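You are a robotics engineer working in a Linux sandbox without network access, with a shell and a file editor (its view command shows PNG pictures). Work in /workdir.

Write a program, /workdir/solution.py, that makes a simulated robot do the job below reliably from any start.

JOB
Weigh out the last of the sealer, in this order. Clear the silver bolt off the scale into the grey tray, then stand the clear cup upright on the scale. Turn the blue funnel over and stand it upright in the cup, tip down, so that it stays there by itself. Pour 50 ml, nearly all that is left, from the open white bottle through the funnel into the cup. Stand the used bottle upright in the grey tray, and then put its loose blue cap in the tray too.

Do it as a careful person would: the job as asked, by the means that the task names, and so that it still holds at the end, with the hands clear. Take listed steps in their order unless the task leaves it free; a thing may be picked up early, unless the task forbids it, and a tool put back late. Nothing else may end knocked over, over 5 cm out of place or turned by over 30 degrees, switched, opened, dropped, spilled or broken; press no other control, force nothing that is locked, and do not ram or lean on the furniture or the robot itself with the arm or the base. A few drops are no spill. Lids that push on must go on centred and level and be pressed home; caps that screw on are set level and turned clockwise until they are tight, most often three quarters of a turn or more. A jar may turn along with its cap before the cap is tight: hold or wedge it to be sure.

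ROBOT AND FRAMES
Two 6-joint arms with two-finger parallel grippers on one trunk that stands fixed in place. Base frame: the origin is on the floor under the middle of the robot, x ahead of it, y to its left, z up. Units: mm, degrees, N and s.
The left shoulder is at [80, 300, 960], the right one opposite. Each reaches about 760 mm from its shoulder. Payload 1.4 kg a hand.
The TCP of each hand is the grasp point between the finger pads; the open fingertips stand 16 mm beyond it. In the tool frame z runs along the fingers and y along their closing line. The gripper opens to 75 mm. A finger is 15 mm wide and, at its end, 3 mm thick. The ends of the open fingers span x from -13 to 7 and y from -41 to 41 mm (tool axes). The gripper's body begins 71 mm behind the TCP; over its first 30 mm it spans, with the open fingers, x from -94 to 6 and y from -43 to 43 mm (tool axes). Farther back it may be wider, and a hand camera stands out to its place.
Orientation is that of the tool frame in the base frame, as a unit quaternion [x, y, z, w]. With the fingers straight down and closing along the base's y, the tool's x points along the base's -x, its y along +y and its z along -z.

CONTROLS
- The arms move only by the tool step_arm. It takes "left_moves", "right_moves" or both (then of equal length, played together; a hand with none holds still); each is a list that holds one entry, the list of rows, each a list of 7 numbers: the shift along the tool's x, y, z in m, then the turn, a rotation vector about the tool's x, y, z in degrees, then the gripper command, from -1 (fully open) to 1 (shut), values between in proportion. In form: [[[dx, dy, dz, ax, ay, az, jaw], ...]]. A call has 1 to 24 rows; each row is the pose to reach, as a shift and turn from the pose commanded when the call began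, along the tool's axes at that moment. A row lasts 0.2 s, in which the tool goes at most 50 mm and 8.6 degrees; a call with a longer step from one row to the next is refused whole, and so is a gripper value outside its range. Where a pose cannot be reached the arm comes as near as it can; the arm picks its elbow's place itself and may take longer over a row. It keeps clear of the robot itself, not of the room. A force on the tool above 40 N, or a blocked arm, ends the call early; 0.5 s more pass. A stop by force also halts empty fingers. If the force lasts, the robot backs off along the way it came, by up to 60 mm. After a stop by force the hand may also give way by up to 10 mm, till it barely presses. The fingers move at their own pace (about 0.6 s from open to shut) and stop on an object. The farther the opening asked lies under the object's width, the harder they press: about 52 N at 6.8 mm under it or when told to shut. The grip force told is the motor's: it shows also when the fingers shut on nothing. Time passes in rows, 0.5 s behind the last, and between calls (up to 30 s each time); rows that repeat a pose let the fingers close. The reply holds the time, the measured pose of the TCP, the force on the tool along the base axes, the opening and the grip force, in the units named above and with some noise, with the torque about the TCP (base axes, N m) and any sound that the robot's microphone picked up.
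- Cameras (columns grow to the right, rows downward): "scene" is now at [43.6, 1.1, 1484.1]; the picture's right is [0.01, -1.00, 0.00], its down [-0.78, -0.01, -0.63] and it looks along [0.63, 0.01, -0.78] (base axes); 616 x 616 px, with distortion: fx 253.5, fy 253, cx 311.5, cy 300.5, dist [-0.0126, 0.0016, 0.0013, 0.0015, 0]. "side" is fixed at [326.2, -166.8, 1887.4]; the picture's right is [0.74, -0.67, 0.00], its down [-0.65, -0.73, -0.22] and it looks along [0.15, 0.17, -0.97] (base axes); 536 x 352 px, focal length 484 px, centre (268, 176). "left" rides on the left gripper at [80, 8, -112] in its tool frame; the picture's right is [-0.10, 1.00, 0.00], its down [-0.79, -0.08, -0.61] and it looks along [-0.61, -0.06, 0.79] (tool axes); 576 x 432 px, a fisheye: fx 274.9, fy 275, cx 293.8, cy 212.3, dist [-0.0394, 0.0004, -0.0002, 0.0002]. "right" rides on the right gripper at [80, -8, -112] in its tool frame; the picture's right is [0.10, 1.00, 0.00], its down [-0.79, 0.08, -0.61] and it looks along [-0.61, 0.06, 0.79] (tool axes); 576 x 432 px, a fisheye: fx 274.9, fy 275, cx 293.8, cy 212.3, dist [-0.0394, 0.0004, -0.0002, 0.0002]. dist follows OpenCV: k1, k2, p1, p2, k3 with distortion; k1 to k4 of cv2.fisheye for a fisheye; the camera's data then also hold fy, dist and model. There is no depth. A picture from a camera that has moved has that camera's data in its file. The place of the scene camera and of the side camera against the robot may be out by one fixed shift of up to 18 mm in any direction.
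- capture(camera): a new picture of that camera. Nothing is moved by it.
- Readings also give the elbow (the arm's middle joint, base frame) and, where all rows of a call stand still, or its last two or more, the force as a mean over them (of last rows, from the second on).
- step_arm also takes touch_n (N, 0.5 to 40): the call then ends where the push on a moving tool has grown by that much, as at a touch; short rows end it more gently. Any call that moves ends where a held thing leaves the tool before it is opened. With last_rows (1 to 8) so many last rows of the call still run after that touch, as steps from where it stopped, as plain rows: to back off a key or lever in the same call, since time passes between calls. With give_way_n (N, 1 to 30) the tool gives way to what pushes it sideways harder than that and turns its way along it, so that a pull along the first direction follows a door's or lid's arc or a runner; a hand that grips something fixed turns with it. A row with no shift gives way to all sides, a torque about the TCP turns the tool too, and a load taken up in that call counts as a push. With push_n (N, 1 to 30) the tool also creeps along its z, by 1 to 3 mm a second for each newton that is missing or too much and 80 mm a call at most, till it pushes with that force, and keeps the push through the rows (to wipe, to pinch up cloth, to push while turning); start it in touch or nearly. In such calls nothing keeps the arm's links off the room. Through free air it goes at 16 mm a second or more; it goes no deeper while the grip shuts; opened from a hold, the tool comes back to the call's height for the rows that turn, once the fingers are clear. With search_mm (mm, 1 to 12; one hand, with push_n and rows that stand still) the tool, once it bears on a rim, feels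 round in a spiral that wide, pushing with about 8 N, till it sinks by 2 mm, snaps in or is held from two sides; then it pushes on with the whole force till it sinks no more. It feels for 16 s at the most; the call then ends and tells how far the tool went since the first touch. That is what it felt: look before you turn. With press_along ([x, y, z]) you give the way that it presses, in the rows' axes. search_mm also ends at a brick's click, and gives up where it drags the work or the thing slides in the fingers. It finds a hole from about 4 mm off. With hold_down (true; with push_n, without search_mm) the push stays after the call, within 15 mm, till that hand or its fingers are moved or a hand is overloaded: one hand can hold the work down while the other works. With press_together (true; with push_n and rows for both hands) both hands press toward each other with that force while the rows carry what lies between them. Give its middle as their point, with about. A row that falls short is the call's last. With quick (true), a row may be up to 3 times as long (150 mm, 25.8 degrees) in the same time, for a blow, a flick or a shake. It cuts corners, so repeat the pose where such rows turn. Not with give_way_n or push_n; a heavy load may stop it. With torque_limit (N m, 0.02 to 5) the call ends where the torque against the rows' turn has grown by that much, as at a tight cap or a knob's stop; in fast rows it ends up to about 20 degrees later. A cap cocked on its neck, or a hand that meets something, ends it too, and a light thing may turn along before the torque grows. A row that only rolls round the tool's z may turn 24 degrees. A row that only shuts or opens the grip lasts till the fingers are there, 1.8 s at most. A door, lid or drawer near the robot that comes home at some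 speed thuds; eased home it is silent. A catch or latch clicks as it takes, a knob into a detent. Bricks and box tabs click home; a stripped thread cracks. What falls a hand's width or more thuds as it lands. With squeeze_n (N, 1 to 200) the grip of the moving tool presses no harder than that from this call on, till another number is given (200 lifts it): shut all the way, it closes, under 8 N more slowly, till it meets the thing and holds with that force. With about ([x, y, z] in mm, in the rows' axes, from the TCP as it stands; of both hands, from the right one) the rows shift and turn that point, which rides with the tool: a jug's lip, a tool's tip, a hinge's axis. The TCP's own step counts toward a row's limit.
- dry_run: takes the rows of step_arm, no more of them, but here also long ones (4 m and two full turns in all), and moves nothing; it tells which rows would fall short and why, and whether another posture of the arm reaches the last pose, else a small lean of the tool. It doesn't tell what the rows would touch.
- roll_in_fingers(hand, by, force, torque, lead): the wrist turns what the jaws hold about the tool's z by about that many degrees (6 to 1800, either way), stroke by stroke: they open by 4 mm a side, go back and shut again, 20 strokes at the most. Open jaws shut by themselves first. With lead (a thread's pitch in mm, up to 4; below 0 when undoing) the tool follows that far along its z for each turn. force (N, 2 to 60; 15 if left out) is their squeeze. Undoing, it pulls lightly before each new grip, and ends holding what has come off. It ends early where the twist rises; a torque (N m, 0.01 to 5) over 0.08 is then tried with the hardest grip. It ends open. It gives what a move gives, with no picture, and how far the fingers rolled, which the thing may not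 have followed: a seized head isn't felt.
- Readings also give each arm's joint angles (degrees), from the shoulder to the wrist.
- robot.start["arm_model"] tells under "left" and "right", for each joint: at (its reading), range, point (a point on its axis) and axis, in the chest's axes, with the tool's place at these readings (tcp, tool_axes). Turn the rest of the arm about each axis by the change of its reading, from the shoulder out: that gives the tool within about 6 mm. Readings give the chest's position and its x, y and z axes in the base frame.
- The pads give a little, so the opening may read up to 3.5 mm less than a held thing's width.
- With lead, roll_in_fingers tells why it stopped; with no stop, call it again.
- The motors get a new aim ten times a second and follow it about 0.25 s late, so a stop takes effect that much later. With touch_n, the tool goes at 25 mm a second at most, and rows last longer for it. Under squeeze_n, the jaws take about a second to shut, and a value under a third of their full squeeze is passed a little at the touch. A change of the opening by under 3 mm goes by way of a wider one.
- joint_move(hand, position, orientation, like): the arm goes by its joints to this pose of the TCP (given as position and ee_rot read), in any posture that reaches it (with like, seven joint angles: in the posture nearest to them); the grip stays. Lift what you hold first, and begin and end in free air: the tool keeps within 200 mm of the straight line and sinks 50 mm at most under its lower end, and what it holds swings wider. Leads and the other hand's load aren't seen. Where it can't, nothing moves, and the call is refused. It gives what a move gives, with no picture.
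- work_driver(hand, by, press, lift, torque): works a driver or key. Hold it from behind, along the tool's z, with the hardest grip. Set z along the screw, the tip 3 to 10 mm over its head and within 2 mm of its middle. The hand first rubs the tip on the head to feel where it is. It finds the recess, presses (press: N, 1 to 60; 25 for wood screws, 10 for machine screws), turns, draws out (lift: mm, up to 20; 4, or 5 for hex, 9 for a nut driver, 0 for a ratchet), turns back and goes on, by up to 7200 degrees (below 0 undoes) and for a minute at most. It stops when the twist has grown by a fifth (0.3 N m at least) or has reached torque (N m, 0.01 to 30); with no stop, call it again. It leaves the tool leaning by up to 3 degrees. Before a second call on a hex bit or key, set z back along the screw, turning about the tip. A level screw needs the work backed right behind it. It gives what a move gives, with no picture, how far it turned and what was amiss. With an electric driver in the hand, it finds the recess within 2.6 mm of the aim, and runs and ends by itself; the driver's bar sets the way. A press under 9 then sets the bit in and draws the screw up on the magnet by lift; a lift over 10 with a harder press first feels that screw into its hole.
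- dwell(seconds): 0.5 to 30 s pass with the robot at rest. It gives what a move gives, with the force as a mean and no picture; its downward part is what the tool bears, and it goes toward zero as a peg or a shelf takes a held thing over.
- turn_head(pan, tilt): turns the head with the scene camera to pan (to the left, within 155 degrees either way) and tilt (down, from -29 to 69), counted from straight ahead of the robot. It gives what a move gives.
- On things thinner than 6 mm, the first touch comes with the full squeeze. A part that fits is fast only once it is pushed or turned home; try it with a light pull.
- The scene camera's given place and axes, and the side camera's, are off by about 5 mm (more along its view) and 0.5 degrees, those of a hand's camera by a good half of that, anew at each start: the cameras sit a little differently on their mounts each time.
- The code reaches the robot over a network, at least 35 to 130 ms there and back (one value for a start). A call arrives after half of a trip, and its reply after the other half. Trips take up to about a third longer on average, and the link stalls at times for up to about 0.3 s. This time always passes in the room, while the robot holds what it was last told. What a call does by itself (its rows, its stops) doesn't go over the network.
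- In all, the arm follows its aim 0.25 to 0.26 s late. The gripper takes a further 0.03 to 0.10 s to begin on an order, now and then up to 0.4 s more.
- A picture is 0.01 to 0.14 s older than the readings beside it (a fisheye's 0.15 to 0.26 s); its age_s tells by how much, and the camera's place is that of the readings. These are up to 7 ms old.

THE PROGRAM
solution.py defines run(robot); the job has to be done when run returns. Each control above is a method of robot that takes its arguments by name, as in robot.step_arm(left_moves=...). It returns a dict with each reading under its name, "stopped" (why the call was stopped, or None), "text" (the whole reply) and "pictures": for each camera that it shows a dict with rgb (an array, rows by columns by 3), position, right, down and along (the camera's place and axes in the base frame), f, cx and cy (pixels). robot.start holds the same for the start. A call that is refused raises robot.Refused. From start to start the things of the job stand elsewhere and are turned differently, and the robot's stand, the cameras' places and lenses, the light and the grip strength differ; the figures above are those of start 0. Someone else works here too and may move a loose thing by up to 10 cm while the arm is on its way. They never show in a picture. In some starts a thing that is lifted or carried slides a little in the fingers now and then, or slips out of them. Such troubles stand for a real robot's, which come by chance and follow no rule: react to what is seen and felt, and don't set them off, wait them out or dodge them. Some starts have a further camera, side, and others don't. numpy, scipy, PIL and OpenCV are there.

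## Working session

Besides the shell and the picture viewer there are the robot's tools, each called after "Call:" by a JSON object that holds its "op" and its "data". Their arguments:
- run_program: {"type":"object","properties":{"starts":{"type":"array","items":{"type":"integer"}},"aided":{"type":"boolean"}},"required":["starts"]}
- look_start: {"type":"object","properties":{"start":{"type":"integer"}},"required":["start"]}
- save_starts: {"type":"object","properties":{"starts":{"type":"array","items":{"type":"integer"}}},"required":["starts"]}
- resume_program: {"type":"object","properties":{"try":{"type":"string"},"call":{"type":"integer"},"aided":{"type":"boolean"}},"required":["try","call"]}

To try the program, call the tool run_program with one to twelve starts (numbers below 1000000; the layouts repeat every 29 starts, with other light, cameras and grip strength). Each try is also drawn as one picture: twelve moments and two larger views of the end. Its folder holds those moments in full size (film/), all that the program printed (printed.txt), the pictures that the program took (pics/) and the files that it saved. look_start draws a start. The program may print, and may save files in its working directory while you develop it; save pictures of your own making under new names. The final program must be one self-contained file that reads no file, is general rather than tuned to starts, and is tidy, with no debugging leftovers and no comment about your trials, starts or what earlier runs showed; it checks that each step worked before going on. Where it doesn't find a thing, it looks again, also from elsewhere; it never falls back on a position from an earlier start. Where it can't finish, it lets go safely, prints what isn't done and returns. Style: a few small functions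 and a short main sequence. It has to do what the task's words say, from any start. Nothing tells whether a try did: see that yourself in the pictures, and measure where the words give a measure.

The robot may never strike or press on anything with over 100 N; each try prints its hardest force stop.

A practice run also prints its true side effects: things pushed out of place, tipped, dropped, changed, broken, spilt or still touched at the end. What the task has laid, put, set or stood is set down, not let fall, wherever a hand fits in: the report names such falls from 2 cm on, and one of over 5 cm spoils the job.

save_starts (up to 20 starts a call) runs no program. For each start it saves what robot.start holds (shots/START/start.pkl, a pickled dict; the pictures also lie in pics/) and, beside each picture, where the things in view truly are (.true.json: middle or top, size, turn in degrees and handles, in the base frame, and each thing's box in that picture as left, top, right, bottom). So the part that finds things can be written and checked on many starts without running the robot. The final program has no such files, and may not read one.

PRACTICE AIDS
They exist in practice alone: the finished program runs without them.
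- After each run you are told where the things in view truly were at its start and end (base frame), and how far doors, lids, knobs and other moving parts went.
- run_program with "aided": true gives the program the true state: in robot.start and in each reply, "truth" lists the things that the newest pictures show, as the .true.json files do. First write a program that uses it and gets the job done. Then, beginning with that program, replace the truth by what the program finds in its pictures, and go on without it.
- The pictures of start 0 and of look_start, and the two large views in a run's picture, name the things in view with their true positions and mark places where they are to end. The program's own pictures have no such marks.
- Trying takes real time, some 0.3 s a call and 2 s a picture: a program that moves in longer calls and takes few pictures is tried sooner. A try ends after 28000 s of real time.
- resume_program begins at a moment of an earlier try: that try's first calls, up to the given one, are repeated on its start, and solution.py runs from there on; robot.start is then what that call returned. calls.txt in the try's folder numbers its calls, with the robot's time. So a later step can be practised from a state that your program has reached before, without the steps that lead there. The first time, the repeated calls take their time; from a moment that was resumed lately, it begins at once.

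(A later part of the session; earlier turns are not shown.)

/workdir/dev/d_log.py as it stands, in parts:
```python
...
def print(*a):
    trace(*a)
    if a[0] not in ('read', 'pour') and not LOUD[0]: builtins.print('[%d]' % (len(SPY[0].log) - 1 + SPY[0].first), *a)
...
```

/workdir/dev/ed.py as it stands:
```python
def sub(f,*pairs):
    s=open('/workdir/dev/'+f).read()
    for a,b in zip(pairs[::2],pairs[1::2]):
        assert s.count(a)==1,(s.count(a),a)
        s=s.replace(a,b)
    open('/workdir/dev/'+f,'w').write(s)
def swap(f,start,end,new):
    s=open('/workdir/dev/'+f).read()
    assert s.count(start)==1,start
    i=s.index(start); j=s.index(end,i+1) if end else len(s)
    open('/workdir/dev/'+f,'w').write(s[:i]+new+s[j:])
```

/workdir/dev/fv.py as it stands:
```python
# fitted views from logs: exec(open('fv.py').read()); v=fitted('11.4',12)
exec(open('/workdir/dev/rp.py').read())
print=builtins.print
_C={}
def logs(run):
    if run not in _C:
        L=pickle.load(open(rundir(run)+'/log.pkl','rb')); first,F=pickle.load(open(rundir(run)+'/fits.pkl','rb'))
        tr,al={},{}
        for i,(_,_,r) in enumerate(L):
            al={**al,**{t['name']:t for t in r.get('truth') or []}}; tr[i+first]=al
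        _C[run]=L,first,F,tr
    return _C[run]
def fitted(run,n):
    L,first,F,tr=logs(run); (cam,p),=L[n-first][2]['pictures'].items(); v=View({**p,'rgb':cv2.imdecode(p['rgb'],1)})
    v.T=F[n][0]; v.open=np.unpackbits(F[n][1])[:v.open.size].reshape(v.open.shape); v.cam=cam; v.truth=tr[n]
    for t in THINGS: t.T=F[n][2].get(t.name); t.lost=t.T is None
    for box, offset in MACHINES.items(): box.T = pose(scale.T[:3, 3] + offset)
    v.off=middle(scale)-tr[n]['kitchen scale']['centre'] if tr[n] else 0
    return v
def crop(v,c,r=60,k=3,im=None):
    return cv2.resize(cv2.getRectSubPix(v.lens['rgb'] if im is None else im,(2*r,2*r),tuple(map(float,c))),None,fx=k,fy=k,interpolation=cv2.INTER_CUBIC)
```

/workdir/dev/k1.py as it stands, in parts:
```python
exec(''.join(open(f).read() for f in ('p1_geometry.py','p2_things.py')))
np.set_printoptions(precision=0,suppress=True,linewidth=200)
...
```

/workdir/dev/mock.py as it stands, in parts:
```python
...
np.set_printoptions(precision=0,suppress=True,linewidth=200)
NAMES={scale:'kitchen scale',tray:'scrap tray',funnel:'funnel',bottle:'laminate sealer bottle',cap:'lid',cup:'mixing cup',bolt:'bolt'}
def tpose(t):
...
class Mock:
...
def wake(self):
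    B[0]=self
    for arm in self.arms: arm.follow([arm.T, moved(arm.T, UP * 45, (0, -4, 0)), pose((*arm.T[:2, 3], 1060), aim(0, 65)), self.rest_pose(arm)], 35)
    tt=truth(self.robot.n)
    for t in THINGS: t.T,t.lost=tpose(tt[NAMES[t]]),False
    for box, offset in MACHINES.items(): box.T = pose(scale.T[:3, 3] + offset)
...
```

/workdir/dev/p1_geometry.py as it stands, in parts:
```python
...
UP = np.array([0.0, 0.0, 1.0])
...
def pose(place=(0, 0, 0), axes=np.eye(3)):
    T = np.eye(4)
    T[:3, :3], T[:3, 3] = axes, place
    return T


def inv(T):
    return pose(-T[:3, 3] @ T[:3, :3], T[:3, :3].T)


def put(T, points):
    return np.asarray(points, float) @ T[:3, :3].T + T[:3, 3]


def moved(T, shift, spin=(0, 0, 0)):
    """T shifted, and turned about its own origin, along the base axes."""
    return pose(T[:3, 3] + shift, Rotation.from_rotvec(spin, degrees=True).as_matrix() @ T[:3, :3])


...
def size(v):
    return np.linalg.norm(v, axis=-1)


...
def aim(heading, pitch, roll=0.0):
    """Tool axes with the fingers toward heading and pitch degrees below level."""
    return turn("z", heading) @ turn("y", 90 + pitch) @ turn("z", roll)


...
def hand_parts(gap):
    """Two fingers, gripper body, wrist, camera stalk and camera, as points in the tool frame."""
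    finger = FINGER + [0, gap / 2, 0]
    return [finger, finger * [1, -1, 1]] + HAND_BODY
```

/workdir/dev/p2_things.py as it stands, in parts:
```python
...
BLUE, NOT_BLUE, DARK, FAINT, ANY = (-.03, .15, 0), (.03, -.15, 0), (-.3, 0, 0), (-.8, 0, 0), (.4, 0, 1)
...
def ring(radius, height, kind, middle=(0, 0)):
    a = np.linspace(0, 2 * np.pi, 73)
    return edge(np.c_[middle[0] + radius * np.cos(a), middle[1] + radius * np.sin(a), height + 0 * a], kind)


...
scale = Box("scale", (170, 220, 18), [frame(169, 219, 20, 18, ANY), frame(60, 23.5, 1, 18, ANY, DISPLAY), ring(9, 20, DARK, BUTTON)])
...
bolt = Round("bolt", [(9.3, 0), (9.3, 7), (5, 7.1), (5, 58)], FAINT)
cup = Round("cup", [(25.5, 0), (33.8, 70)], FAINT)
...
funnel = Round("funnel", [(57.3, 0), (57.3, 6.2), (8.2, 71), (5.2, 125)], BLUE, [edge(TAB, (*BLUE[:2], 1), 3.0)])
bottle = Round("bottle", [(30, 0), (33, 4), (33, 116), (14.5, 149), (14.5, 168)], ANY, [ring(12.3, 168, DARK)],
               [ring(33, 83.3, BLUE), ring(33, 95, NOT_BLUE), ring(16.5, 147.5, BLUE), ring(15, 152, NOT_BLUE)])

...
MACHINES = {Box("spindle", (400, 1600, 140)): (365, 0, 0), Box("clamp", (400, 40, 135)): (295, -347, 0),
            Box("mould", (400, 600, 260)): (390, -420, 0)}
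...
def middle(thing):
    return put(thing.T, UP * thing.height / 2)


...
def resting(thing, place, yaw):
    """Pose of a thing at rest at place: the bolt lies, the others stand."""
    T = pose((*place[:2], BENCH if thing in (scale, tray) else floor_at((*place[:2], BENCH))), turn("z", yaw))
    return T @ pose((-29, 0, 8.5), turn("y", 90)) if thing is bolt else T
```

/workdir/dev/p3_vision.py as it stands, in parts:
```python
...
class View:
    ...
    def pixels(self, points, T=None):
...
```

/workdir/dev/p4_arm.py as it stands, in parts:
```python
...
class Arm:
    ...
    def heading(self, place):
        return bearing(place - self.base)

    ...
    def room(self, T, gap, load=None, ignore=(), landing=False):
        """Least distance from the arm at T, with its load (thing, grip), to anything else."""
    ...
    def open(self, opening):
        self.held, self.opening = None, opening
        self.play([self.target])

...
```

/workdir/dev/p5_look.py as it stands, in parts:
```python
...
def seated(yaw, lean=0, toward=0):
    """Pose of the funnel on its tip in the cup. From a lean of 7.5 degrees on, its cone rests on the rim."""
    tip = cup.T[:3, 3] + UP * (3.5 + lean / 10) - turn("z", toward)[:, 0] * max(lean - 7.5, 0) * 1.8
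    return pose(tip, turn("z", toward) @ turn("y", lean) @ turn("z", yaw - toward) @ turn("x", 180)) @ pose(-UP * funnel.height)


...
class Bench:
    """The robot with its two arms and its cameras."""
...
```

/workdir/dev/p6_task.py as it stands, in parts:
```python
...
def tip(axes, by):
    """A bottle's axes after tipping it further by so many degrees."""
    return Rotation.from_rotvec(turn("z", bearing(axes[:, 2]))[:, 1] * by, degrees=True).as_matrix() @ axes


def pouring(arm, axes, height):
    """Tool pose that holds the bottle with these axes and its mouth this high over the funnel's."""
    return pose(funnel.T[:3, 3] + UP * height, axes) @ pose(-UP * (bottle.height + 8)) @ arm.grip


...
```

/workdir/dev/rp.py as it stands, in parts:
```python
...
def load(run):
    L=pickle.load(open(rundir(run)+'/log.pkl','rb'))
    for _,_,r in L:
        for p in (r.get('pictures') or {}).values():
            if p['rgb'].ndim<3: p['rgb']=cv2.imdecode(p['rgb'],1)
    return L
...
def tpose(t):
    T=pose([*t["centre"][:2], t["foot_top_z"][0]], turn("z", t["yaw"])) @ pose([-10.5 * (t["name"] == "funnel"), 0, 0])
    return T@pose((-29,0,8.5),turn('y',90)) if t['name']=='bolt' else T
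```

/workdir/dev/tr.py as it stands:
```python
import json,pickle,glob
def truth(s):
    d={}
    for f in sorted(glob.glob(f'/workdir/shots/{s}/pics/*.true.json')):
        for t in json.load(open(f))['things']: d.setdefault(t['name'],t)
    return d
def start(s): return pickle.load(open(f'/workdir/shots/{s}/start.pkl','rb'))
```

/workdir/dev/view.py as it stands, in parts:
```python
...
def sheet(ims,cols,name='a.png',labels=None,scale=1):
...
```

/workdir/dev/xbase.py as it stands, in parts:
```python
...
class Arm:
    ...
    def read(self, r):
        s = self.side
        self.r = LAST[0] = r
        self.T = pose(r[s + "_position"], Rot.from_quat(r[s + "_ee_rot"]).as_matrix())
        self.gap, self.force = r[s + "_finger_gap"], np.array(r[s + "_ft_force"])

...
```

```bash
cd /workdir/dev; python3 - <<'E'
from ed import *
sub('p2_things.py','[(30, 0), (33, 4), (33, 116), (14.5, 149), (14.5, 168)]','[(30, 0), (33, 4), (33, 117), (14.5, 146), (14, 168)]',
 '[ring(33, 83.3, BLUE), ring(33, 95, NOT_BLUE),','[ring(33.2, 82.8, BLUE), ring(33.2, 95.9, NOT_BLUE),')
E
cat > m4.py <<'E'
from mock import *
import mock
m=Mock(18); b=Bench(m); b.wake(); arm=b.right
print(sorted({(tuple(truth(n)['kitchen scale']['centre'][:2])) for n in range(29)}), [ (n,*map(int,truth(n)['kitchen scale']['centre'][:2])) for n in range(29)])
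for xy in ((620,100),(570,100),(520,0)):
  scale.T[:2,3]=xy
  for box, offset in MACHINES.items(): box.T = pose(scale.T[:3, 3] + offset)
  for spot in ((12,4),(25,0)):
    cup.T=resting(cup,put(scale.T,(*spot,0)),0); funnel.T=seated(120)
    for h,p in ((75,26),(75,34),(90,18),(105,12),(105,20),(105,30),(60,26)):
        arm.grip=pose((0,0,h),aim(0,p)); res=[]
        for swing,spin in product(range(30,171,10),range(-110,-19,10)):
            level=aim(arm.heading(middle(funnel))+swing,0,spin)
            for height in range(40,100,5):
                poses=[pouring(arm,tip(level,by),height+lift) for by,lift in ((19,0),(10,0),(0,0),(-15,25))]
                reach=min(map(arm.slack,poses))
                if reach<2: break
                if min(arm.room(T,64,(bottle,arm.grip)) for T in poses)>16:
                    pts=np.vstack([put(T,np.vstack(hand_parts(64)[:3])) for T in poses[:2]]); mouth=put(poses[1]@inv(arm.grip),UP*168)
                    low=pts[pts[:,2]<mouth[2]-8]; res.append((height,round(min(size((low-mouth)[:,:2]),default=99)),round(reach),swing,spin)); break
        f=lambda c,r:min([x for x in res if x[1]>=c and x[2]>=r],key=lambda x:(x[0],-x[2]),default=None)
        print(xy,spot,(h,p),f(20,3),f(28,3),f(28,10),f(35,15))
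E
OMP_NUM_THREADS=1 timeout 550 python3 m4.py
```

```text
[(520.0, 0.0), (520.0, 50.0), (520.0, 100.0), (570.0, 0.0), (570.0, 50.0), (570.0, 100.0), (620.0, 0.0), (620.0, 50.0), (620.0, 100.0)] [(0, 620, 50), (1, 570, 50), (2, 620, 50), (3, 520, 0), (4, 520, 100), (5, 570, 50), (6, 570, 50), (7, 570, 100), (8, 570, 50), (9, 570, 100), (10, 570, 50), (11, 570, 0), (12, 620, 50), (13, 570, 100), (14, 520, 100), (15, 520, 50), (16, 570, 100), (17, 620, 0), (18, 620, 100), (19, 570, 50), (20, 520, 0), (21, 570, 100), (22, 570, 50), (23, 520, 0), (24, 520, 50), (25, 570, 0), (26, 570, 50), (27, 520, 0), (28, 570, 50)]
(620, 100) (12, 4) (75, 26) (65, 29, 11, 80, -70) (65, 29, 11, 80, -70) (65, 29, 11, 80, -70) None
(620, 100) (12, 4) (75, 34) None None None None
(620, 100) (12, 4) (90, 18) (55, 40, 8, 90, -60) (55, 40, 8, 90, -60) (60, 37, 18, 70, -70) (60, 37, 18, 70, -70)
(620, 100) (12, 4) (105, 12) (55, 37, 15, 80, -60) (55, 37, 15, 80, -60) (55, 37, 15, 80, -60) (55, 37, 15, 80, -60)
(620, 100) (12, 4) (105, 20) (65, 28, 13, 80, -70) (65, 28, 13, 80, -70) (65, 28, 13, 80, -70) None
(620, 100) (12, 4) (105, 30) None None None None
(620, 100) (12, 4) (60, 26) (65, 25, 10, 70, -70) None None None
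(620, 100) (25, 0) (75, 26) (65, 29, 13, 70, -70) (65, 29, 13, 70, -70) (65, 29, 13, 70, -70) None
(620, 100) (25, 0) (75, 34) None None None None
(620, 100) (25, 0) (90, 18) (55, 40, 17, 80, -60) (55, 40, 17, 80, -60) (55, 40, 17, 80, -60) (55, 40, 17, 80, -60)
(620, 100) (25, 0) (105, 12) (55, 37, 18, 80, -60) (55, 37, 18, 80, -60) (55, 37, 18, 80, -60) (55, 37, 18, 80, -60)
(620, 100) (25, 0) (105, 20) (55, 31, 12, 90, -60) (55, 31, 12, 90, -60) (55, 31, 12, 90, -60) None
(620, 100) (25, 0) (105, 30) None None None None
(620, 100) (25, 0) (60, 26) (60, 27, 5, 90, -60) None None None
(570, 100) (12, 4) (75, 26) (50, 33, 7, 90, -50) (50, 33, 7, 90, -50) (60, 31, 19, 70, -60) None
(570, 100) (12, 4) (75, 34) (65, 20, 8, 90, -60) None None None
(570, 100) (12, 4) (90, 18) (45, 41, 18, 80, -50) (45, 41, 18, 80, -50) (45, 41, 18, 80, -50) (45, 41, 18, 80, -50)
(570, 100) (12, 4) (105, 12) (55, 37, 27, 70, -60) (55, 37, 27, 70, -60) (55, 37, 27, 70, -60) (55, 37, 27, 70, -60)
(570, 100) (12, 4) (105, 20) (55, 31, 23, 70, -60) (55, 31, 23, 70, -60) (55, 31, 23, 70, -60) None
(570, 100) (12, 4) (105, 30) (65, 23, 10, 90, -60) None None None
(570, 100) (12, 4) (60, 26) (50, 43, 9, 90, -50) (50, 43, 9, 90, -50) None None
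(570, 100) (25, 0) (75, 26) (50, 33, 15, 80, -50) (50, 33, 15, 80, -50) (50, 33, 15, 80, -50) None
(570, 100) (25, 0) (75, 34) (55, 23, 4, 100, -50) None None None
(570, 100) (25, 0) (90, 18) (45, 41, 23, 80, -50) (45, 41, 23, 80, -50) (45, 41, 23, 80, -50) (45, 41, 23, 80, -50)
(570, 100) (25, 0) (105, 12) (55, 37, 27, 70, -60) (55, 37, 27, 70, -60) (55, 37, 27, 70, -60) (55, 37, 27, 70, -60)
(570, 100) (25, 0) (105, 20) (55, 31, 28, 70, -60) (55, 31, 28, 70, -60) (55, 31, 28, 70, -60) None
(570, 100) (25, 0) (105, 30) (60, 27, 6, 100, -50) None None None
(570, 100) (25, 0) (60, 26) (50, 43, 19, 80, -50) (50, 43, 19, 80, -50) (50, 43, 19, 80, -50) (50, 43, 19, 80, -50)
(520, 0) (12, 4) (75, 26) (45, 48, 31, 70, -40) (45, 48, 31, 70, -40) (45, 48, 31, 70, -40) (45, 48, 31, 70, -40)
(520, 0) (12, 4) (75, 34) (45, 27, 22, 90, -30) None None None
(520, 0) (12, 4) (90, 18) (45, 53, 37, 70, -40) (45, 53, 37, 70, -40) (45, 53, 37, 70, -40) (45, 53, 37, 70, -40)
(520, 0) (12, 4) (105, 12) (45, 52, 28, 80, -30) (45, 52, 28, 80, -30) (45, 52, 28, 80, -30) (45, 52, 28, 80, -30)
(520, 0) (12, 4) (105, 20) (45, 42, 25, 90, -30) (45, 42, 25, 90, -30) (45, 42, 25, 90, -30) (45, 42, 25, 90, -30)
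(520, 0) (12, 4) (105, 30) (45, 32, 23, 90, -30) (45, 32, 23, 90, -30) (45, 32, 23, 90, -30) None
(520, 0) (12, 4) (60, 26) (45, 46, 32, 70, -40) (45, 46, 32, 70, -40) (45, 46, 32, 70, -40) (45, 46, 32, 70, -40)
(520, 0) (25, 0) (75, 26) (45, 48, 31, 70, -40) (45, 48, 31, 70, -40) (45, 48, 31, 70, -40) (45, 48, 31, 70, -40)
(520, 0) (25, 0) (75, 34) (45, 27, 25, 80, -30) (45, 29, 8, 100, -20) None None
(520, 0) (25, 0) (90, 18) (45, 53, 38, 70, -40) (45, 53, 38, 70, -40) (45, 53, 38, 70, -40) (45, 53, 38, 70, -40)
(520, 0) (25, 0) (105, 12) (45, 52, 30, 80, -30) (45, 52, 30, 80, -30) (45, 52, 30, 80, -30) (45, 52, 30, 80, -30)
(520, 0) (25, 0) (105, 20) (45, 42, 28, 80, -30) (45, 42, 28, 80, -30) (45, 42, 28, 80, -30) (45, 42, 28, 80, -30)
(520, 0) (25, 0) (105, 30) (45, 32, 27, 90, -30) (45, 32, 27, 90, -30) (45, 32, 27, 90, -30) None
(520, 0) (25, 0) (60, 26) (45, 46, 32, 70, -40) (45, 46, 32, 70, -40) (45, 46, 32, 70, -40) (45, 46, 32, 70, -40)
```

```bash
cd /workdir/dev; cat > tx.py <<'E'
import sys,glob,pickle
r,_,st=sys.argv[1].partition('.'); d=glob.glob(f'/workdir/runs/{int(r):03d}_start{st or "*"}')[0]
L=pickle.load(open(d+'/log.pkl','rb')); first=pickle.load(open(d+'/fits.pkl','rb'))[0]
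for n in sys.argv[2:]: print(n,L[int(n)-first][0],L[int(n)-first][2]['text'][:1500].replace('\n',' | '),'\n')
E
python3 tx.py 12.3 130; sed -n '/== pour/,+14p' ../runs/012_start3/trace.txt | head -14 | cut -c1-150; cat j1.py; python3 j1.py 12.3 right 124 131; python3 - <<'E'
from tr import *
print([(n,*map(int,truth(n)['laminate sealer bottle']['centre'][:2])) for n in range(29)])
E
```

```text
130 step_arm clock: 204.0 | left_position: [354.4, 333.4, 1099.6] | left_ee_rot: [0.268, 0.916, -0.054, 0.293] | left_ft_force: [0.3, 0.4, -0.3] | left_ft_torque: [-0.02, -0.01, 0.0] | left_finger_gap: 75.0 | left_gripper_force: 0.0 | left_joint angles: [-13.0, -8.2, 0.0, 87.4, 72.8, 68.7, -40.2] | left_elbow: [43.0, 296.0, 1220.9] | right_position: [273.1, -199.8, 900.2] | right_ee_rot: [0.214, 0.818, -0.12, 0.52] | right_ft_force: [-1.0, 3.1, 1.0] | right_ft_torque: [-0.04, -0.02, -0.05] | right_finger_gap: 74.8 | right_gripper_force: 0.1 | right_joint angles: [59.0, -12.4, 0.0, 148.0, 37.4, 154.4, 84.0] | right_elbow: [41.0, -331.0, 1218.0] | right hand out of reach, approached as far as the arm can: row 3 (row 3: the arm would meet the robot's body; short by 12.0 mm and 0.0 degrees) | right joints allow a turn about the tool's z of: [30.0, -160.0] | chest position: [0.0, 0.1, 960.0] | chest axes: [[1.0, 0.0, 0.0], [0.0, 1.0, 0.0], [0.0, 0.0, 1.0]] | head pan, tilt: [-0.1, 54.9] 

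[123] == pour cpu 41
[124] moved [-1.  -1.3  0. ] [ 0.2  0.3 -0.1]
[126] look r err [-11.   -3.9  -3.4] [-1.   1.   0.2] gap 74.8 sca 0.79/0.6 (0 0 0); tra 0.66/0.6 (2 -3 1); fun 0.56/0.7 (1 -1 0) t179/180; bot 0.53/0
[127] moved [-0.1  0.6 -1.5] [ 0.2 -0.2 -0.1]
[129] look r err [-10.3  -6.   -2.1] [-0.8  0.9  0.1] gap 74.8 sca 0.69/0.8 (0 0 0); tra 0.43/0.4 (2 -3 1); fun 0.65/0.7 (2 -0 0) t179/180; bot 0.50/1
[130] Trouble: the right arm stopped: out of reach
[137] moved [-0.2 -2.6 -0.3] [ 0.1  0.4 -0.1]
[138] moved [ 1.7 -2.7 -4.1] [-0.   0.6 -0.3]
[140] == pour cpu 44
[141] moved [-0.7 -3.2 -0.8] [ 0.5  0.4 -0. ]
[143] look r err [-10.6  -4.3  -3. ] [-1.   0.9  0.2] gap 74.8 sca 0.78/0.7 (0 0 0); tra 0.68/0.6 (3 -2 1); fun 0.60/0.7 (2 0 0) t179/180; bot 0.55/0.
[144] moved [-1.  -1.7 -2.8] [-0.6  0.9 -0.1]
[146] look r err [-10.6  -5.4  -2.1] [-0.8  1.   0.2] gap 74.8 sca 0.71/0.8 (0 0 0); tra 0.54/0.3 (3 -2 1); fun 0.64/0.7 (2 0 0) t179/180; bot 0.50/1.
[147] Trouble: the right arm stopped: out of reach
exec(open('fv.py').read())
def walk(run,side):
    L,first,F,tr=logs(run); st=L[0][2]; base=np.add(st["chest position"], [*st["arm_model"][side]["point"][0][:2], 0])
    rd=lambda r:pose(r[side+'_position'],Rotation.from_quat(r[side+'_ee_rot']).as_matrix()); told=rd(st); t=0
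    for i,(n,k,r) in enumerate(L,first):
        if side+'_moves' in k:
            rows=np.array(k[side+'_moves'][0]); Ts=[told@moved(np.eye(4),x[:3]*1000,x[3:6]) for x in rows]; qs=np.array([inverse(pose(-base)@T) for T in [told]+Ts]); told=Ts[-1]
            yield i,len(rows),r['clock']-t,qs,inverse(pose(-base)@rd(r)),between(told,rd(r)),r
            if r['stopped'] or 'out of reach' in r['text']: told=rd(r)
        elif 'clock' in r and n=='dwell': yield i,0,0,inverse(pose(-base)@told)[None],inverse(pose(-base)@rd(r)),between(told,rd(r)),r
        t=r.get('clock',t)
if sys.argv[0]=='j1.py':
  run,side,a,b=sys.argv[1:]
  for i,n,dt,qs,q,e,r in walk(run,side):
    if int(a)<=i<=int(b): print(i,n,'%.1fs'%dt,'cmd',qs[-1].round(),'got',q.round(),'maxdq',abs(np.diff(qs,axis=0)).max(initial=0).round(),e[0].round(),r[side+'_ft_force'],r['text'].split('clock')[0][:100].strip())
124 17 6.8s cmd [ 63. -20. 123.  78.  65.  94.] got [ 63. -19. 123.  77.  65.  93.] maxdq 10.0 [ 0.  1. -1.] [0.8, 3.2, 1.6] 
125 0 0.0s cmd [ 63. -20. 123.  78.  65.  94.] got [ 63. -19. 123.  77.  65.  93.] maxdq 0.0 [ 0.  1. -1.] [0.7, 2.1, 1.3] 
127 10 3.0s cmd [ 64. -10. 145.  48.  64.  95.] got [ 64. -10. 145.  48.  64.  95.] maxdq 4.0 [2. 1. 3.] [0.4, 0.1, 1.5] 
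128 0 0.0s cmd [ 64. -10. 145.  48.  64.  95.] got [ 64. -10. 145.  48.  64.  95.] maxdq 0.0 [2. 1. 3.] [0.5, -0.1, 2.4] 
130 6 1.8s cmd [ 48. -11. 156.  10.  61.  62.] got [ 59. -12. 148.  37.  64.  84.] maxdq 10.0 [-30.  20.  26.] [-1.0, 3.1, 1.0] 
131 0 0.0s cmd [ 59. -12. 148.  37.  64.  84.] got [ 59. -12. 148.  37.  64.  84.] maxdq 0.0 [ 0. -0. -0.] [-0.2, 3.3, 0.2] 
[(0, 459, -245), (1, 367, -230), (2, 418, -211), (3, 309, -224), (4, 321, -101), (5, 381, -127), (6, 399, -225), (7, 502, -66), (8, 405, -145), (9, 460, -193), (10, 449, -168), (11, 455, -174), (12, 466, -177), (13, 367, -123), (14, 345, -91), (15, 426, -253), (16, 439, -78), (17, 458, -267), (18, 430, -198), (19, 397, -137), (20, 329, -190), (21, 398, -171), (22, 469, -223), (23, 371, -164), (24, 333, -159), (25, 383, -174), (26, 439, -201), (27, 426, -165), (28, 413, -258)]
```

```bash
cd /workdir/dev; cat > fo.py <<'E'
import sys,glob,pickle,numpy as np
np.set_printoptions(precision=0,suppress=True,linewidth=200)
r,_,st=sys.argv[1].partition('.')
for d in sorted(glob.glob(f'/workdir/runs/{int(r):03d}_start{st or "*"}')):
    L=pickle.load(open(d+'/log.pkl','rb')); first=pickle.load(open(d+'/fits.pkl','rb'))[0]
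    if len(sys.argv)>2:
        s=sys.argv[2]
        for i in range(int(sys.argv[3]),int(sys.argv[4])):
            n,k,r=L[i-first]
            if s+'_moves' in k: print(i,len(k[s+'_moves'][0]),np.array(r[s+'_position']),'F',np.array(r[s+'_ft_force']),'M',np.array(r[s+'_ft_torque'])*100,np.array(r[s+'_joint angles']),r[s+'_finger_gap'],(r['stopped'] or '')[:20])
    else:
        print(d[-11:],*[(s,np.percentile(F,[50,90,99,100]),int(np.argmax(F))) for s in ('left','right') for F in [[np.linalg.norm(r.get(s+'_ft_force',0)) for _,_,r in L]]])
E
python3 fo.py 12; python3 fo.py 12.60 left 9 104; sed -n 11,50p ../runs/012_start60/trace.txt | cut -c1-200
```

```text
012_start10 ('left', array([ 1.,  4.,  6., 14.]), 123) ('right', array([ 2.,  6., 12., 16.]), 42)
012_start12 ('left', array([ 1.,  4.,  8., 12.]), 71) ('right', array([ 2.,  6.,  9., 15.]), 163)
012_start15 ('left', array([ 1.,  4.,  7., 13.]), 63) ('right', array([ 2.,  5., 10., 13.]), 171)
012_start21 ('left', array([ 1.,  4.,  9., 15.]), 13) ('right', array([ 2.,  8., 13., 15.]), 265)
012_start26 ('left', array([1., 4., 7., 9.]), 56) ('right', array([ 1.,  6., 13., 16.]), 142)
/012_start3 ('left', array([1., 3., 7., 8.]), 50) ('right', array([2., 4., 8., 9.]), 155)
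/012_start4 ('left', array([ 1.,  6., 11., 16.]), 124) ('right', array([ 1.,  2.,  7., 11.]), 26)
012_start47 ('left', array([ 2.,  4.,  8., 16.]), 81) ('right', array([ 2.,  6., 10., 19.]), 172)
/012_start5 ('left', array([ 1.,  4.,  6., 14.]), 60) ('right', array([ 2.,  5., 11., 13.]), 158)
/012_start6 ('left', array([ 1.,  5.,  8., 13.]), 68) ('right', array([ 2.,  6., 11., 13.]), 180)
012_start60 ('left', array([ 2.,  6., 15., 26.]), 25) ('right', array([ 2.,  6., 12., 14.]), 242)
/012_start7 ('left', array([ 2.,  4.,  8., 11.]), 10) ('right', array([ 1.,  5.,  9., 13.]), 157)
10 14 [592.  92. 970.] F [-12.   5.  -5.] M [-1. -6. -7.] [21. 49.  0. 43. 52. 88. -3.] 75.0 
13 8 [588.  85. 889.] F [ 3. -1.  2.] M [ 0.  4. -4.] [22. 47.  0. 64. 33. 89. -2.] 75.0 
16 5 [600.  76. 861.] F [-8.  4. -1.] M [ 5.  2. -4.] [22. 52.  0. 62. 30. 89. -1.] 75.0 
19 6 [582.  82. 969.] F [-2.  1. -4.] M [-7. -1. -8.] [23. 47.  0. 46. 51. 94.  7.] 75.0 
22 13 [572.  49. 937.] F [ 8. -6.  1.] M [ 2. -3.  4.] [ 36.  63.   0.  26.  72. 138.  78.] 36.0 stopped in row 13 (l
25 1 [566.  53. 940.] F [-18.  17.  -8.] M [ 0. -5. -1.] [ 36.  61.   0.  28.  72. 138.  78.] 61.0 
26 13 [567.  52. 928.] F [ 5. -6.  2.] M [ 1. -1. -1.] [ 36.  62.   0.  29.  71. 138.  78.] 61.0 stopped in row 2 (le
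30 17 [ 339.  338. 1113.] F [ 2. -1.  3.] M [-2.  3.  0.] [-15. -13.   0.  89.  72.  70. -37.] 61.0 
31 1 [ 338.  338. 1109.] F [ 3. -1.  3.] M [1. 5. 5.] [-15. -13.   0.  90.  72.  69. -37.] 75.0 
33 16 [579.  38. 974.] F [ 1.  2. -0.] M [-43. -64.  -4.] [ 36.  62.   0.  20.  73. 139.  80.] 36.0 
36 14 [642.  78. 974.] F [ 1. -0. -0.] M [3. 2. 4.] [20. 50.  0. 47. 35. 87. -1.] 75.0 
41 1 [642.  78. 974.] F [ 6. -2.  1.] M [3. 7. 8.] [20. 49.  0. 47. 35. 87. -1.] 75.0 
42 11 [ 621.   88. 1062.] F [-3.  1. -2.] M [-5. -6.  4.] [19. 41.  0. 43. 42. 85. -0.] 75.0 
46 14 [ 358.  336. 1071.] F [ 3. -0.  2.] M [3. 0. 4.] [-16. -17.   0. 104.  56.  66. -35.] 75.0 
47 1 [ 358.  336. 1071.] F [2. 0. 2.] M [1. 0. 3.] [-16. -17.   0. 104.  56.  66. -35.] 75.0 
53 16 [578.  40. 957.] F [-9.  8. -3.] M [-1.  1. -6.] [ 36.  60.   0.  28.  68. 138.  79.] 36.0 
56 7 [565.  51. 887.] F [-8.  8. -9.] M [ 7. -1.  1.] [ 36.  66.   0.  29.  70. 138.  79.] 36.0 stopped in row 3 (le
59 1 [573.  43. 908.] F [ 6. -4.  0.] M [ 2.  6. -1.] [ 36.  64.   0.  30.  68. 138.  79.] 61.0 
60 14 [ 527.   36. 1014.] F [ 4. -3.  1.] M [-1.  3.  1.] [ 40.  49.   0.  34.  76. 139.  84.] 61.0 
64 17 [ 338.  337. 1101.] F [3. 0. 3.] M [-1. 11. 10.] [-18. -17.   0.  97.  66.  63. -37.] 61.0 
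65 1 [ 338.  337. 1101.] F [ 1. -1.  0.] M [2. 6. 9.] [-18. -17.   0.  97.  66.  63. -38.] 75.0 
67 14 [ 594.   74. 1016.] F [-12.   6.  -5.] M [-4. -6. -9.] [22. 44.  0. 44. 48. 89.  2.] 75.0 
70 8 [596.  77. 924.] F [-5.  1. -1.] M [-7. -3.  5.] [22. 43.  0. 65. 30. 90.  2.] 75.0 
73 5 [615.  70. 893.] F [-13.   5.  -1.] M [4. 0. 3.] [22. 50.  0. 61. 27. 90.  2.] 75.0 
76 3 [616.  68. 888.] F [-7.  3.  0.] M [ 0.  2. -2.] [22. 51.  0. 60. 27. 90.  2.] 75.0 
77 1 [610.  73. 870.] F [ 1. -0.  0.] M [-2.  6. -1.] [22. 52.  0. 60. 29. 90.  2.] 75.0 
78 1 [608.  74. 863.] F [ 3. -1.  1.] M [-9. -1. -3.] [22. 53.  0. 60. 29. 91.  2.] 75.0 
79 1 [605.  73. 861.] F [-5.  2.  0.] M [-1. -6.  4.] [22. 53.  0. 60. 29. 90.  1.] 75.0 
80 1 [605.  73. 860.] F [4. 0. 1.] M [ 1.  9. -7.] [22. 53.  0. 60. 30. 90.  2.] 75.0 
81 1 [606.  75. 860.] F [-1.  0.  1.] M [11.  4.  1.] [22. 53.  0. 60. 30. 90.  2.] 56.2 
83 5 [606.  76. 901.] F [-4.  1. -4.] M [ 2. -7. -2.] [22. 50.  0. 56. 35. 90.  2.] 56.2 
84 6 [591.  -4. 946.] F [-0.  2. -2.] M [ 1.  2. -7.] [30. 56.  0. 37. 46. 92.  5.] 56.2 
87 3 [593.  -9. 951.] F [-5.  5. -3.] M [-1.  1. -2.] [30. 57.  0. 34. 47. 92.  6.] 56.2 
90 3 [595. -12. 953.] F [-12.   7.  -5.] M [ -3. -10.  -2.] [30. 59.  0. 30. 48. 92.  6.] 56.2 
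93 3 [598. -13. 954.] F [-2.  1. -1.] M [ 0.  5. -1.] [30. 59.  0. 29. 48. 92.  6.] 56.2 
96 3 [599. -13. 941.] F [14. -7.  2.] M [ 7.  9. -2.] [30. 60.  0. 31. 47. 92.  6.] 56.2 
97 6 [604. -17. 901.] F [10. -6.  1.] M [ 8.  4. -1.] [30. 59.  0. 43. 35. 92.  6.] 56.2 
98 1 [594.  -9. 888.] F [-0. -0. -0.] M [ 3. -1.  1.] [30. 58.  0. 44. 38. 92.  6.] 56.2 
99 1 [596. -11. 886.] F [-13.   8.  -1.] M [-5. -5.  1.] [30. 60.  0. 42. 38. 92.  5.] 56.2 
100 1 [602. -12. 884.] F [-9.  5. -1.] M [-4.  1.  6.] [30. 60.  0. 42. 36. 92.  5.] 56.1 
101 1 [591. -10. 871.] F [-13.   8.  -2.] M [-3. -9. -5.] [30. 60.  0. 44. 38. 92.  6.] 56.1 
102 5 [599. -13. 864.] F [ 6. -3. -1.] M [11.  5.  2.] [30. 61.  0. 46. 33. 92.  6.] 56.1 
103 1 [599. -14. 863.] F [ 6. -3. -0.] M [ 4.  4. -3.] [30. 61.  0. 46. 33. 92.  6.] 70.0 
[9] == clear_bolt cpu 13
[10] moved [ 0.9 -1.5 -1.5] [ 0.  -0.1 -0.1]
[12] locate bolt 1 9 0.70 [-2.8  2.2 -0.5] 1
[12] look l err [ -4.5  10.1 -19.4] [ 2.9  6.  -3.2] gap 75.0 sca 0.79/0.9 (0 0 0); tra 0.73/0.8 (1 -2 1); fun 0.71/0.6 (1 1 1); bot 0.64/0.3 (-0 -1 0); cap 0.74/1.0 (-0 -0 0); bol 0.30/1.0 (-3 2 -0)
[13] moved [-0.2  0.6 -4.8] [ 0.2  0.4 -0.1]
[15] locate bolt 1 9 0.73 [-4.   2.3 -0.5] 7
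[15] look l err [ -2.1  10.9 -18.1] [ 3.   5.9 -3.1] gap 75.0 sca 0.66/0.9 (0 0 0); tra 0.77/0.6 (1 -3 1); fun 0.67/0.5 (1 1 1); bot 0.64/0.1 (-0 -1 0); cap 0.71/0.8 (-1 0 0); bol 0.26/1.0 (-4 2 -0)
[16] moved [0.6 0.3 1.3] [ 0.1 -0.3  0. ]
[18] locate bolt 1 9 0.72 [-4.   2.3 -0.5] 10
[18] look l err [ -2.1  11.5 -17.8] [ 3.1  5.9 -3.1] gap 75.0 sca 0.65/0.8 (0 0 0); tra 0.69/0.6 (1 -3 1); fun 0.62/0.4 (1 1 1); cap 0.71/0.4 (-1 0 0); bol 0.33/1.0 (-4 2 -0)
[19] moved [ 0.1  1.2 -2.8] [ 0.2  0.7 -0.1]
[21] locate bolt 1 9 0.71 [-3.1  2.2 -0.5] -2
[21] look l err [ -2.9  10.9 -19.4] [ 3.   6.4 -3.2] gap 75.0 sca 0.75/0.9 (0 0 0); tra 0.63/1.0 (1 -3 1); fun 0.73/0.8 (1 1 1); cap 0.77/0.6 (-1 0 0); bol 0.21/1.0 (-3 2 -0)
[22] STOP stopped in row 13 (left hand): the force on the tool passed its limit at 40 N (the readings are from after the stop); the commanded pose is now the measured one
[22] Trouble: the left arm stopped: stopped in row 13 (left hand): the force on the tool passed its limit at 40 N (the readings are from after the stop); the commanded pose is now the measured one
[26] STOP stopped in row 2 (left hand): the force on the tool passed its limit at 40 N (the readings are from after the stop); the commanded pose is now the measured one
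[30] moved [-2.6  0.4  9.7] [ 0.3 -1.1 -0.2]
[32] == clear_bolt cpu 24
[33] moved [ 18.3 -17.9  16.4] [-4.9 -6.5  0.1]
[34] STOP stopped (left hand): the force on the tool passed its limit at 40 N (the readings are from after the stop); the commanded pose is now the measured one
[35] locate bolt 1 9 0.51 [32.8  4.2 -0.5] 1
[35] look l err [-13.6  16.6 -25.2] [ 4.9 10.  -2.1] gap 36.0 sca 0.15/0.7 (0 0 0); fun 0.07/1.0 (1 1 1); cup 0.51/1.0 (-1 1 0); bol 0.15/1.0 (33 4 -0)
[36] moved [ 15.7 -12.2 -10.1] [-3.3 -3.5  0.3]
[38] locate bolt 1 9 0.23 [-3.2  0.2 -0.5] 184
[38] look l err [-11.9   9.3 -32.1] [ 3.4  7.5 -3.4] gap 75.0 sca 0.76/0.5 (0 0 0); tra 0.72/1.0 (1 -3 1); bol 0.00/1.0 (33 4 -0)
[38] Trouble: the bolt is out of sight
[42] moved [ 7.7 -6.4 -7.8] [-3.5 -3.7  0.5]
[46] moved [  5.9  -5.  -35. ] [-3.8 -4.4  0.8]
[50] look l err [ -2.8  -7.9 -13.3] [-0.9  5.2 -2.7] gap 75.0 sca 0.64/0.9; tra 0.66/0.8 (1 -3 1); fun 0.78/1.0 (1 1 1); bot 0.49/1.0 (-0 -1 0); cap 0.74/1.0 (-1 -0 0); cup 0.50/1.0 (-1 0 0); bol 0.01
[52] look r err [-2.9 -2.6 -0.8] [-1.1 -1.   3.3] gap 75.0 sca 0.75/0.9; tra 0.64/1.0 (2 -3 1); fun 0.69/0.6 (1 1 1); bot 0.48/1.0 (-0 -1 0); cap 0.78/1.0 (-1 -0 0); cup 0.95/1.0 (-1 1 0); bol 0.00/0.
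[52] locate bolt 3 9 0.87 [ 0.2 -0.8 -0.5] -2
[52] == clear_bolt cpu 33
[53] moved [ 17.2 -17.5  -3.1] [-4.2 -4.8  0.1]
[55] locate bolt 1 9 0.66 [ 0.2  0.2 -0.5] 4
[55] look l err [ -6.3  19.1 -26.7] [ 5.5  8.  -2. ] gap 36.0 sca 0.82/0.6 (0 0 0); fun 0.69/1.0 (0 1 1); cup 0.75/1.0 (-1 0 0); bol 0.31/1.0 (-0 0 -0)
[56] STOP stopped in row 3 (left hand): the force on the tool passed its limit at 40 N (the readings are from after the stop); the commanded pose is now the measured one
[56] Trouble: the left arm stopped: stopped in row 3 (left hand): the force on the tool passed its limit at 40 N (the readings are from after the stop); the commanded pose is now the measured one
[60] moved [-19.7  14.4  15.1] [-3.3 -4.8 -0.2]
[64] moved [-6.7  2.7 -3.8] [-3.5 -5.1  0.6]
[66] == clear_bolt cpu 37
```

```bash
cd /workdir/dev; cat > bz.py <<'E'
# crops round the true bolt, with its true axis (green) and the fitted one (red)
exec(open('fv.py').read())
ims=[]
for a in sys.argv[1:]:
    run,n=a.split(':'); v=fitted(run,int(n)); T=moved(tpose(v.truth['bolt']),v.off); c=v.pixels(put(T,UP*29)); r=int(np.clip(13000/size(v.T[:3,3]-T[:3,3]),30,90)); k=150/r
    im=crop(v,c,r,k)
    for P,col in ((T,(0,255,0)),(bolt.T,(255,0,0))):
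        if P is not None:
          for u,s in zip(v.pixels(put(P,[UP*0,UP*58])),(3,1)): cv2.circle(im,tuple(((u-c+r)*k).astype(int)),s,col,1 if s>1 else -1)
    ims.append(im)
sheet(ims,5,labels=sys.argv[1:])
E
python3 bz.py 12.10:12 12.10:15 12.10:21 12.10:27 12.10:53 12.60:12 12.60:15 12.60:18 12.47:15 12.47:32 11.4:12 11.7:12 11.26:12 12.47:63 12.10:97 && echo ok
```

```text
ok
```

View /workdir/dev/a.png

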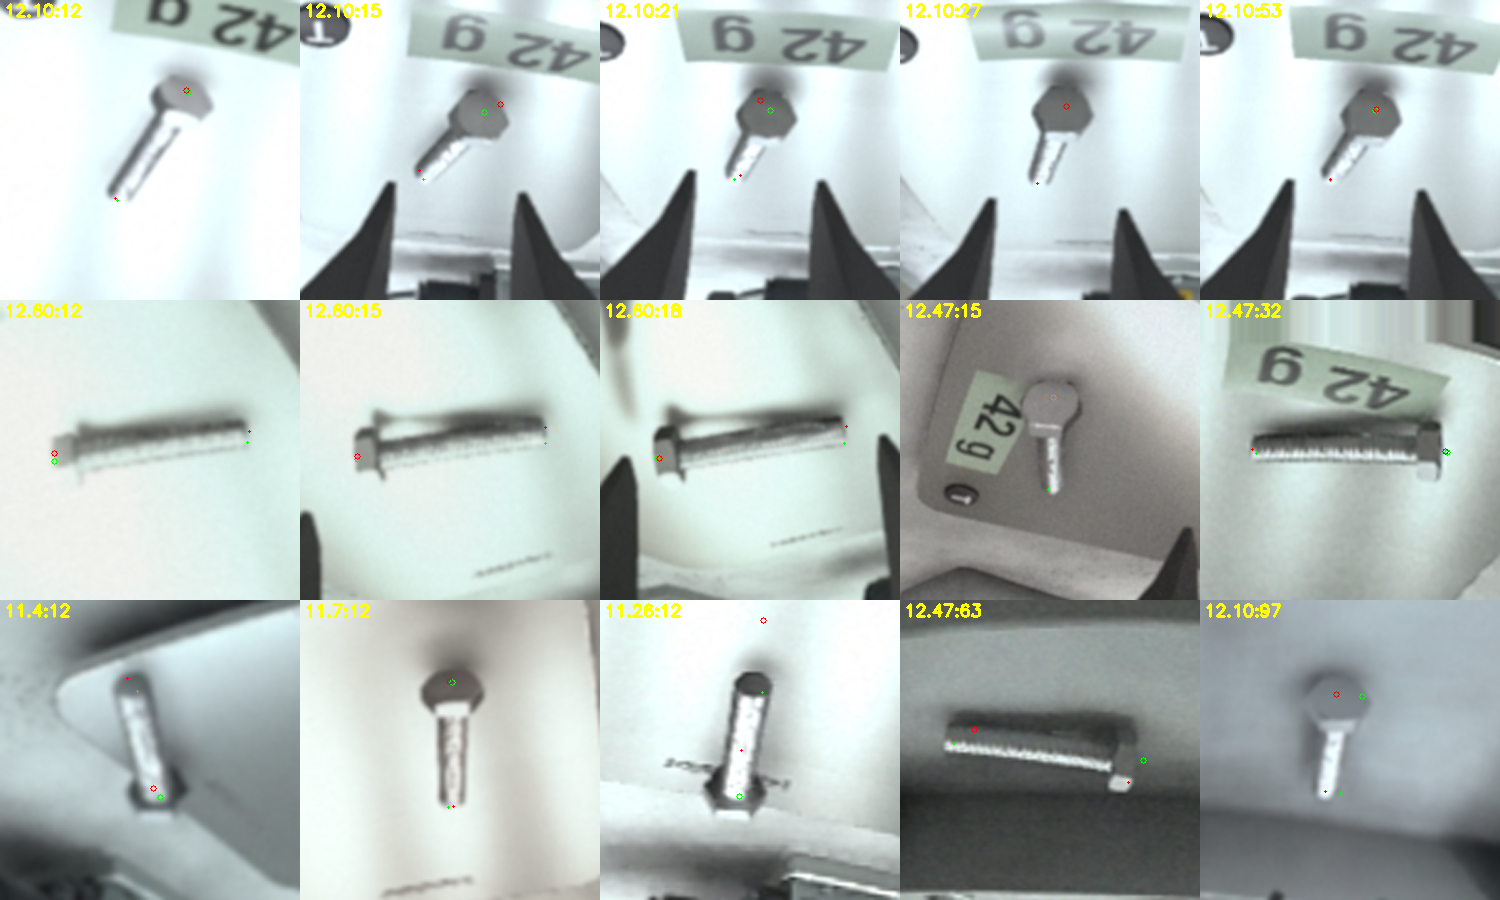

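```bash
cd /workdir/dev; cat w5.py w7.py w4.py; ls ../runs; ls ds | head -30; ls ../shots | wc -l; free -g | head -2
```

```text
exec(open('w4.py').read())
runs=sorted({d['run'] for d in D}); k=int(sys.argv[1])
for r in runs[k::2]:
    ds=[d for d in D if d['run']==r]; o=[]
    def err(d):
        tt=d['truth']['bolt']; e=middle(bolt)-tt['centre']-d['off']; e=turn('z',-tt['yaw'])@e
        return '%.0f,%.0f,%.0f'%(e[0],e[1],(bearing(bolt.T[:3,2])-tt['yaw']+90)%360-90)
    vs=[setup(d) for d in ds[:3]]; bolt.T=None; bolt.lost=True; f=_locate(bolt,vs,whereabouts(bolt)); o.append('W %.2f(%s)'%(f,err(ds[0]))); T=bolt.T
    for d in ds[3:]:
        v=setup(d); bolt.T=T; bolt.lost=False; dist=size(v.T[:3,3]-middle(bolt))
        if dist>260 or in_sight(v,bolt)[1]<.8: continue
        f=_locate(bolt,[v],whereabouts(bolt)); o.append('%d@%.0f %.2f(%s)'%(d['n'],dist,f,err(d)))
    builtins.print(r,' '.join(o),flush=True)
exec(open('w4.py').read())
runs=sorted({d['run'] for d in D}); k=int(sys.argv[1]); IM=[];LB=[]
for r in runs[k::2]:
    ds=[d for d in D if d['run']==r]; o=[]
    def hide(d):
        v=setup(d); v.open=v.open.copy(); T=moved(tpose(d['truth']['bolt']),d['off']); v.cover(v.open,put(T,(bolt.skin-[0,0,29])*[2,2,1.3]+[0,0,29])); bolt.T=T; bolt.lost=True; return v
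    vs=[hide(d) for d in ds[:3]]; f=_locate(bolt,vs,whereabouts(bolt)); o.append('W %.2f%s'%(f,put(inv(scale.T),middle(bolt))[:2].round()))
    for d in ds[3:]:
        v=hide(d); dist=size(v.T[:3,3]-middle(bolt))
        if dist>260: continue
        f=_locate(bolt,[v],whereabouts(bolt)); o.append('%d %.2f%s'%(d['n'],f,put(inv(scale.T),middle(bolt))[:2].round() if f>.4 else ''))
    builtins.print(r,' '.join(o),flush=True)
exec(open('rp.py').read())
D=sum((pickle.load(open(f,'rb')) for f in sorted(glob.glob('/workdir/dev/bv_*.pkl'))),[])
def setup(d):
    v=View(d['lens']); v.T,v.open=d['T'],d['open']
    for t in [*THINGS,*MACHINES]: t.T=d['things'][t.name]
    return v
if __name__=='__main__' and sys.argv[0]=='w4.py':
    IM=[]
    for d in D:
        if d['n'] in (11,) :
            v=setup(d); y,x=np.mgrid[120:60:-.25,-50:50:.25]
            IM.append(cv2.remap(d['lens']['rgb'],v.pixels(put(scale.T,np.dstack([x,y,0*x+18]))).astype(np.float32),None,cv2.INTER_CUBIC))
    sheet(IM[:8],4)
003_start0
004_start0
005_start3
006_start3
007_start3
008_start3
009_start1
009_start2
009_start7
010_start33
010_start34
010_start35
010_start37
010_start38
010_start39
010_start40
010_start41
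010_start42
010_start43
010_start44
010_start45
011_start0
011_start1
011_start18
011_start2
011_start26
011_start4
011_start7
011_start9
012_start10
012_start12
012_start15
012_start21
012_start26
012_start3
012_start4
012_start47
012_start5
012_start6
012_start60
012_start7
10.33.pkl
10.34.pkl
10.35.pkl
10.37.pkl
10.38.pkl
10.39.pkl
10.40.pkl
10.41.pkl
10.42.pkl
10.43.pkl
10.44.pkl
10.45.pkl
6.3.pkl
9.1.pkl
9.2.pkl
9.7.pkl
40
               total        used        free      shared  buff/cache   available
Mem:               3           0           2           0           1           3
```

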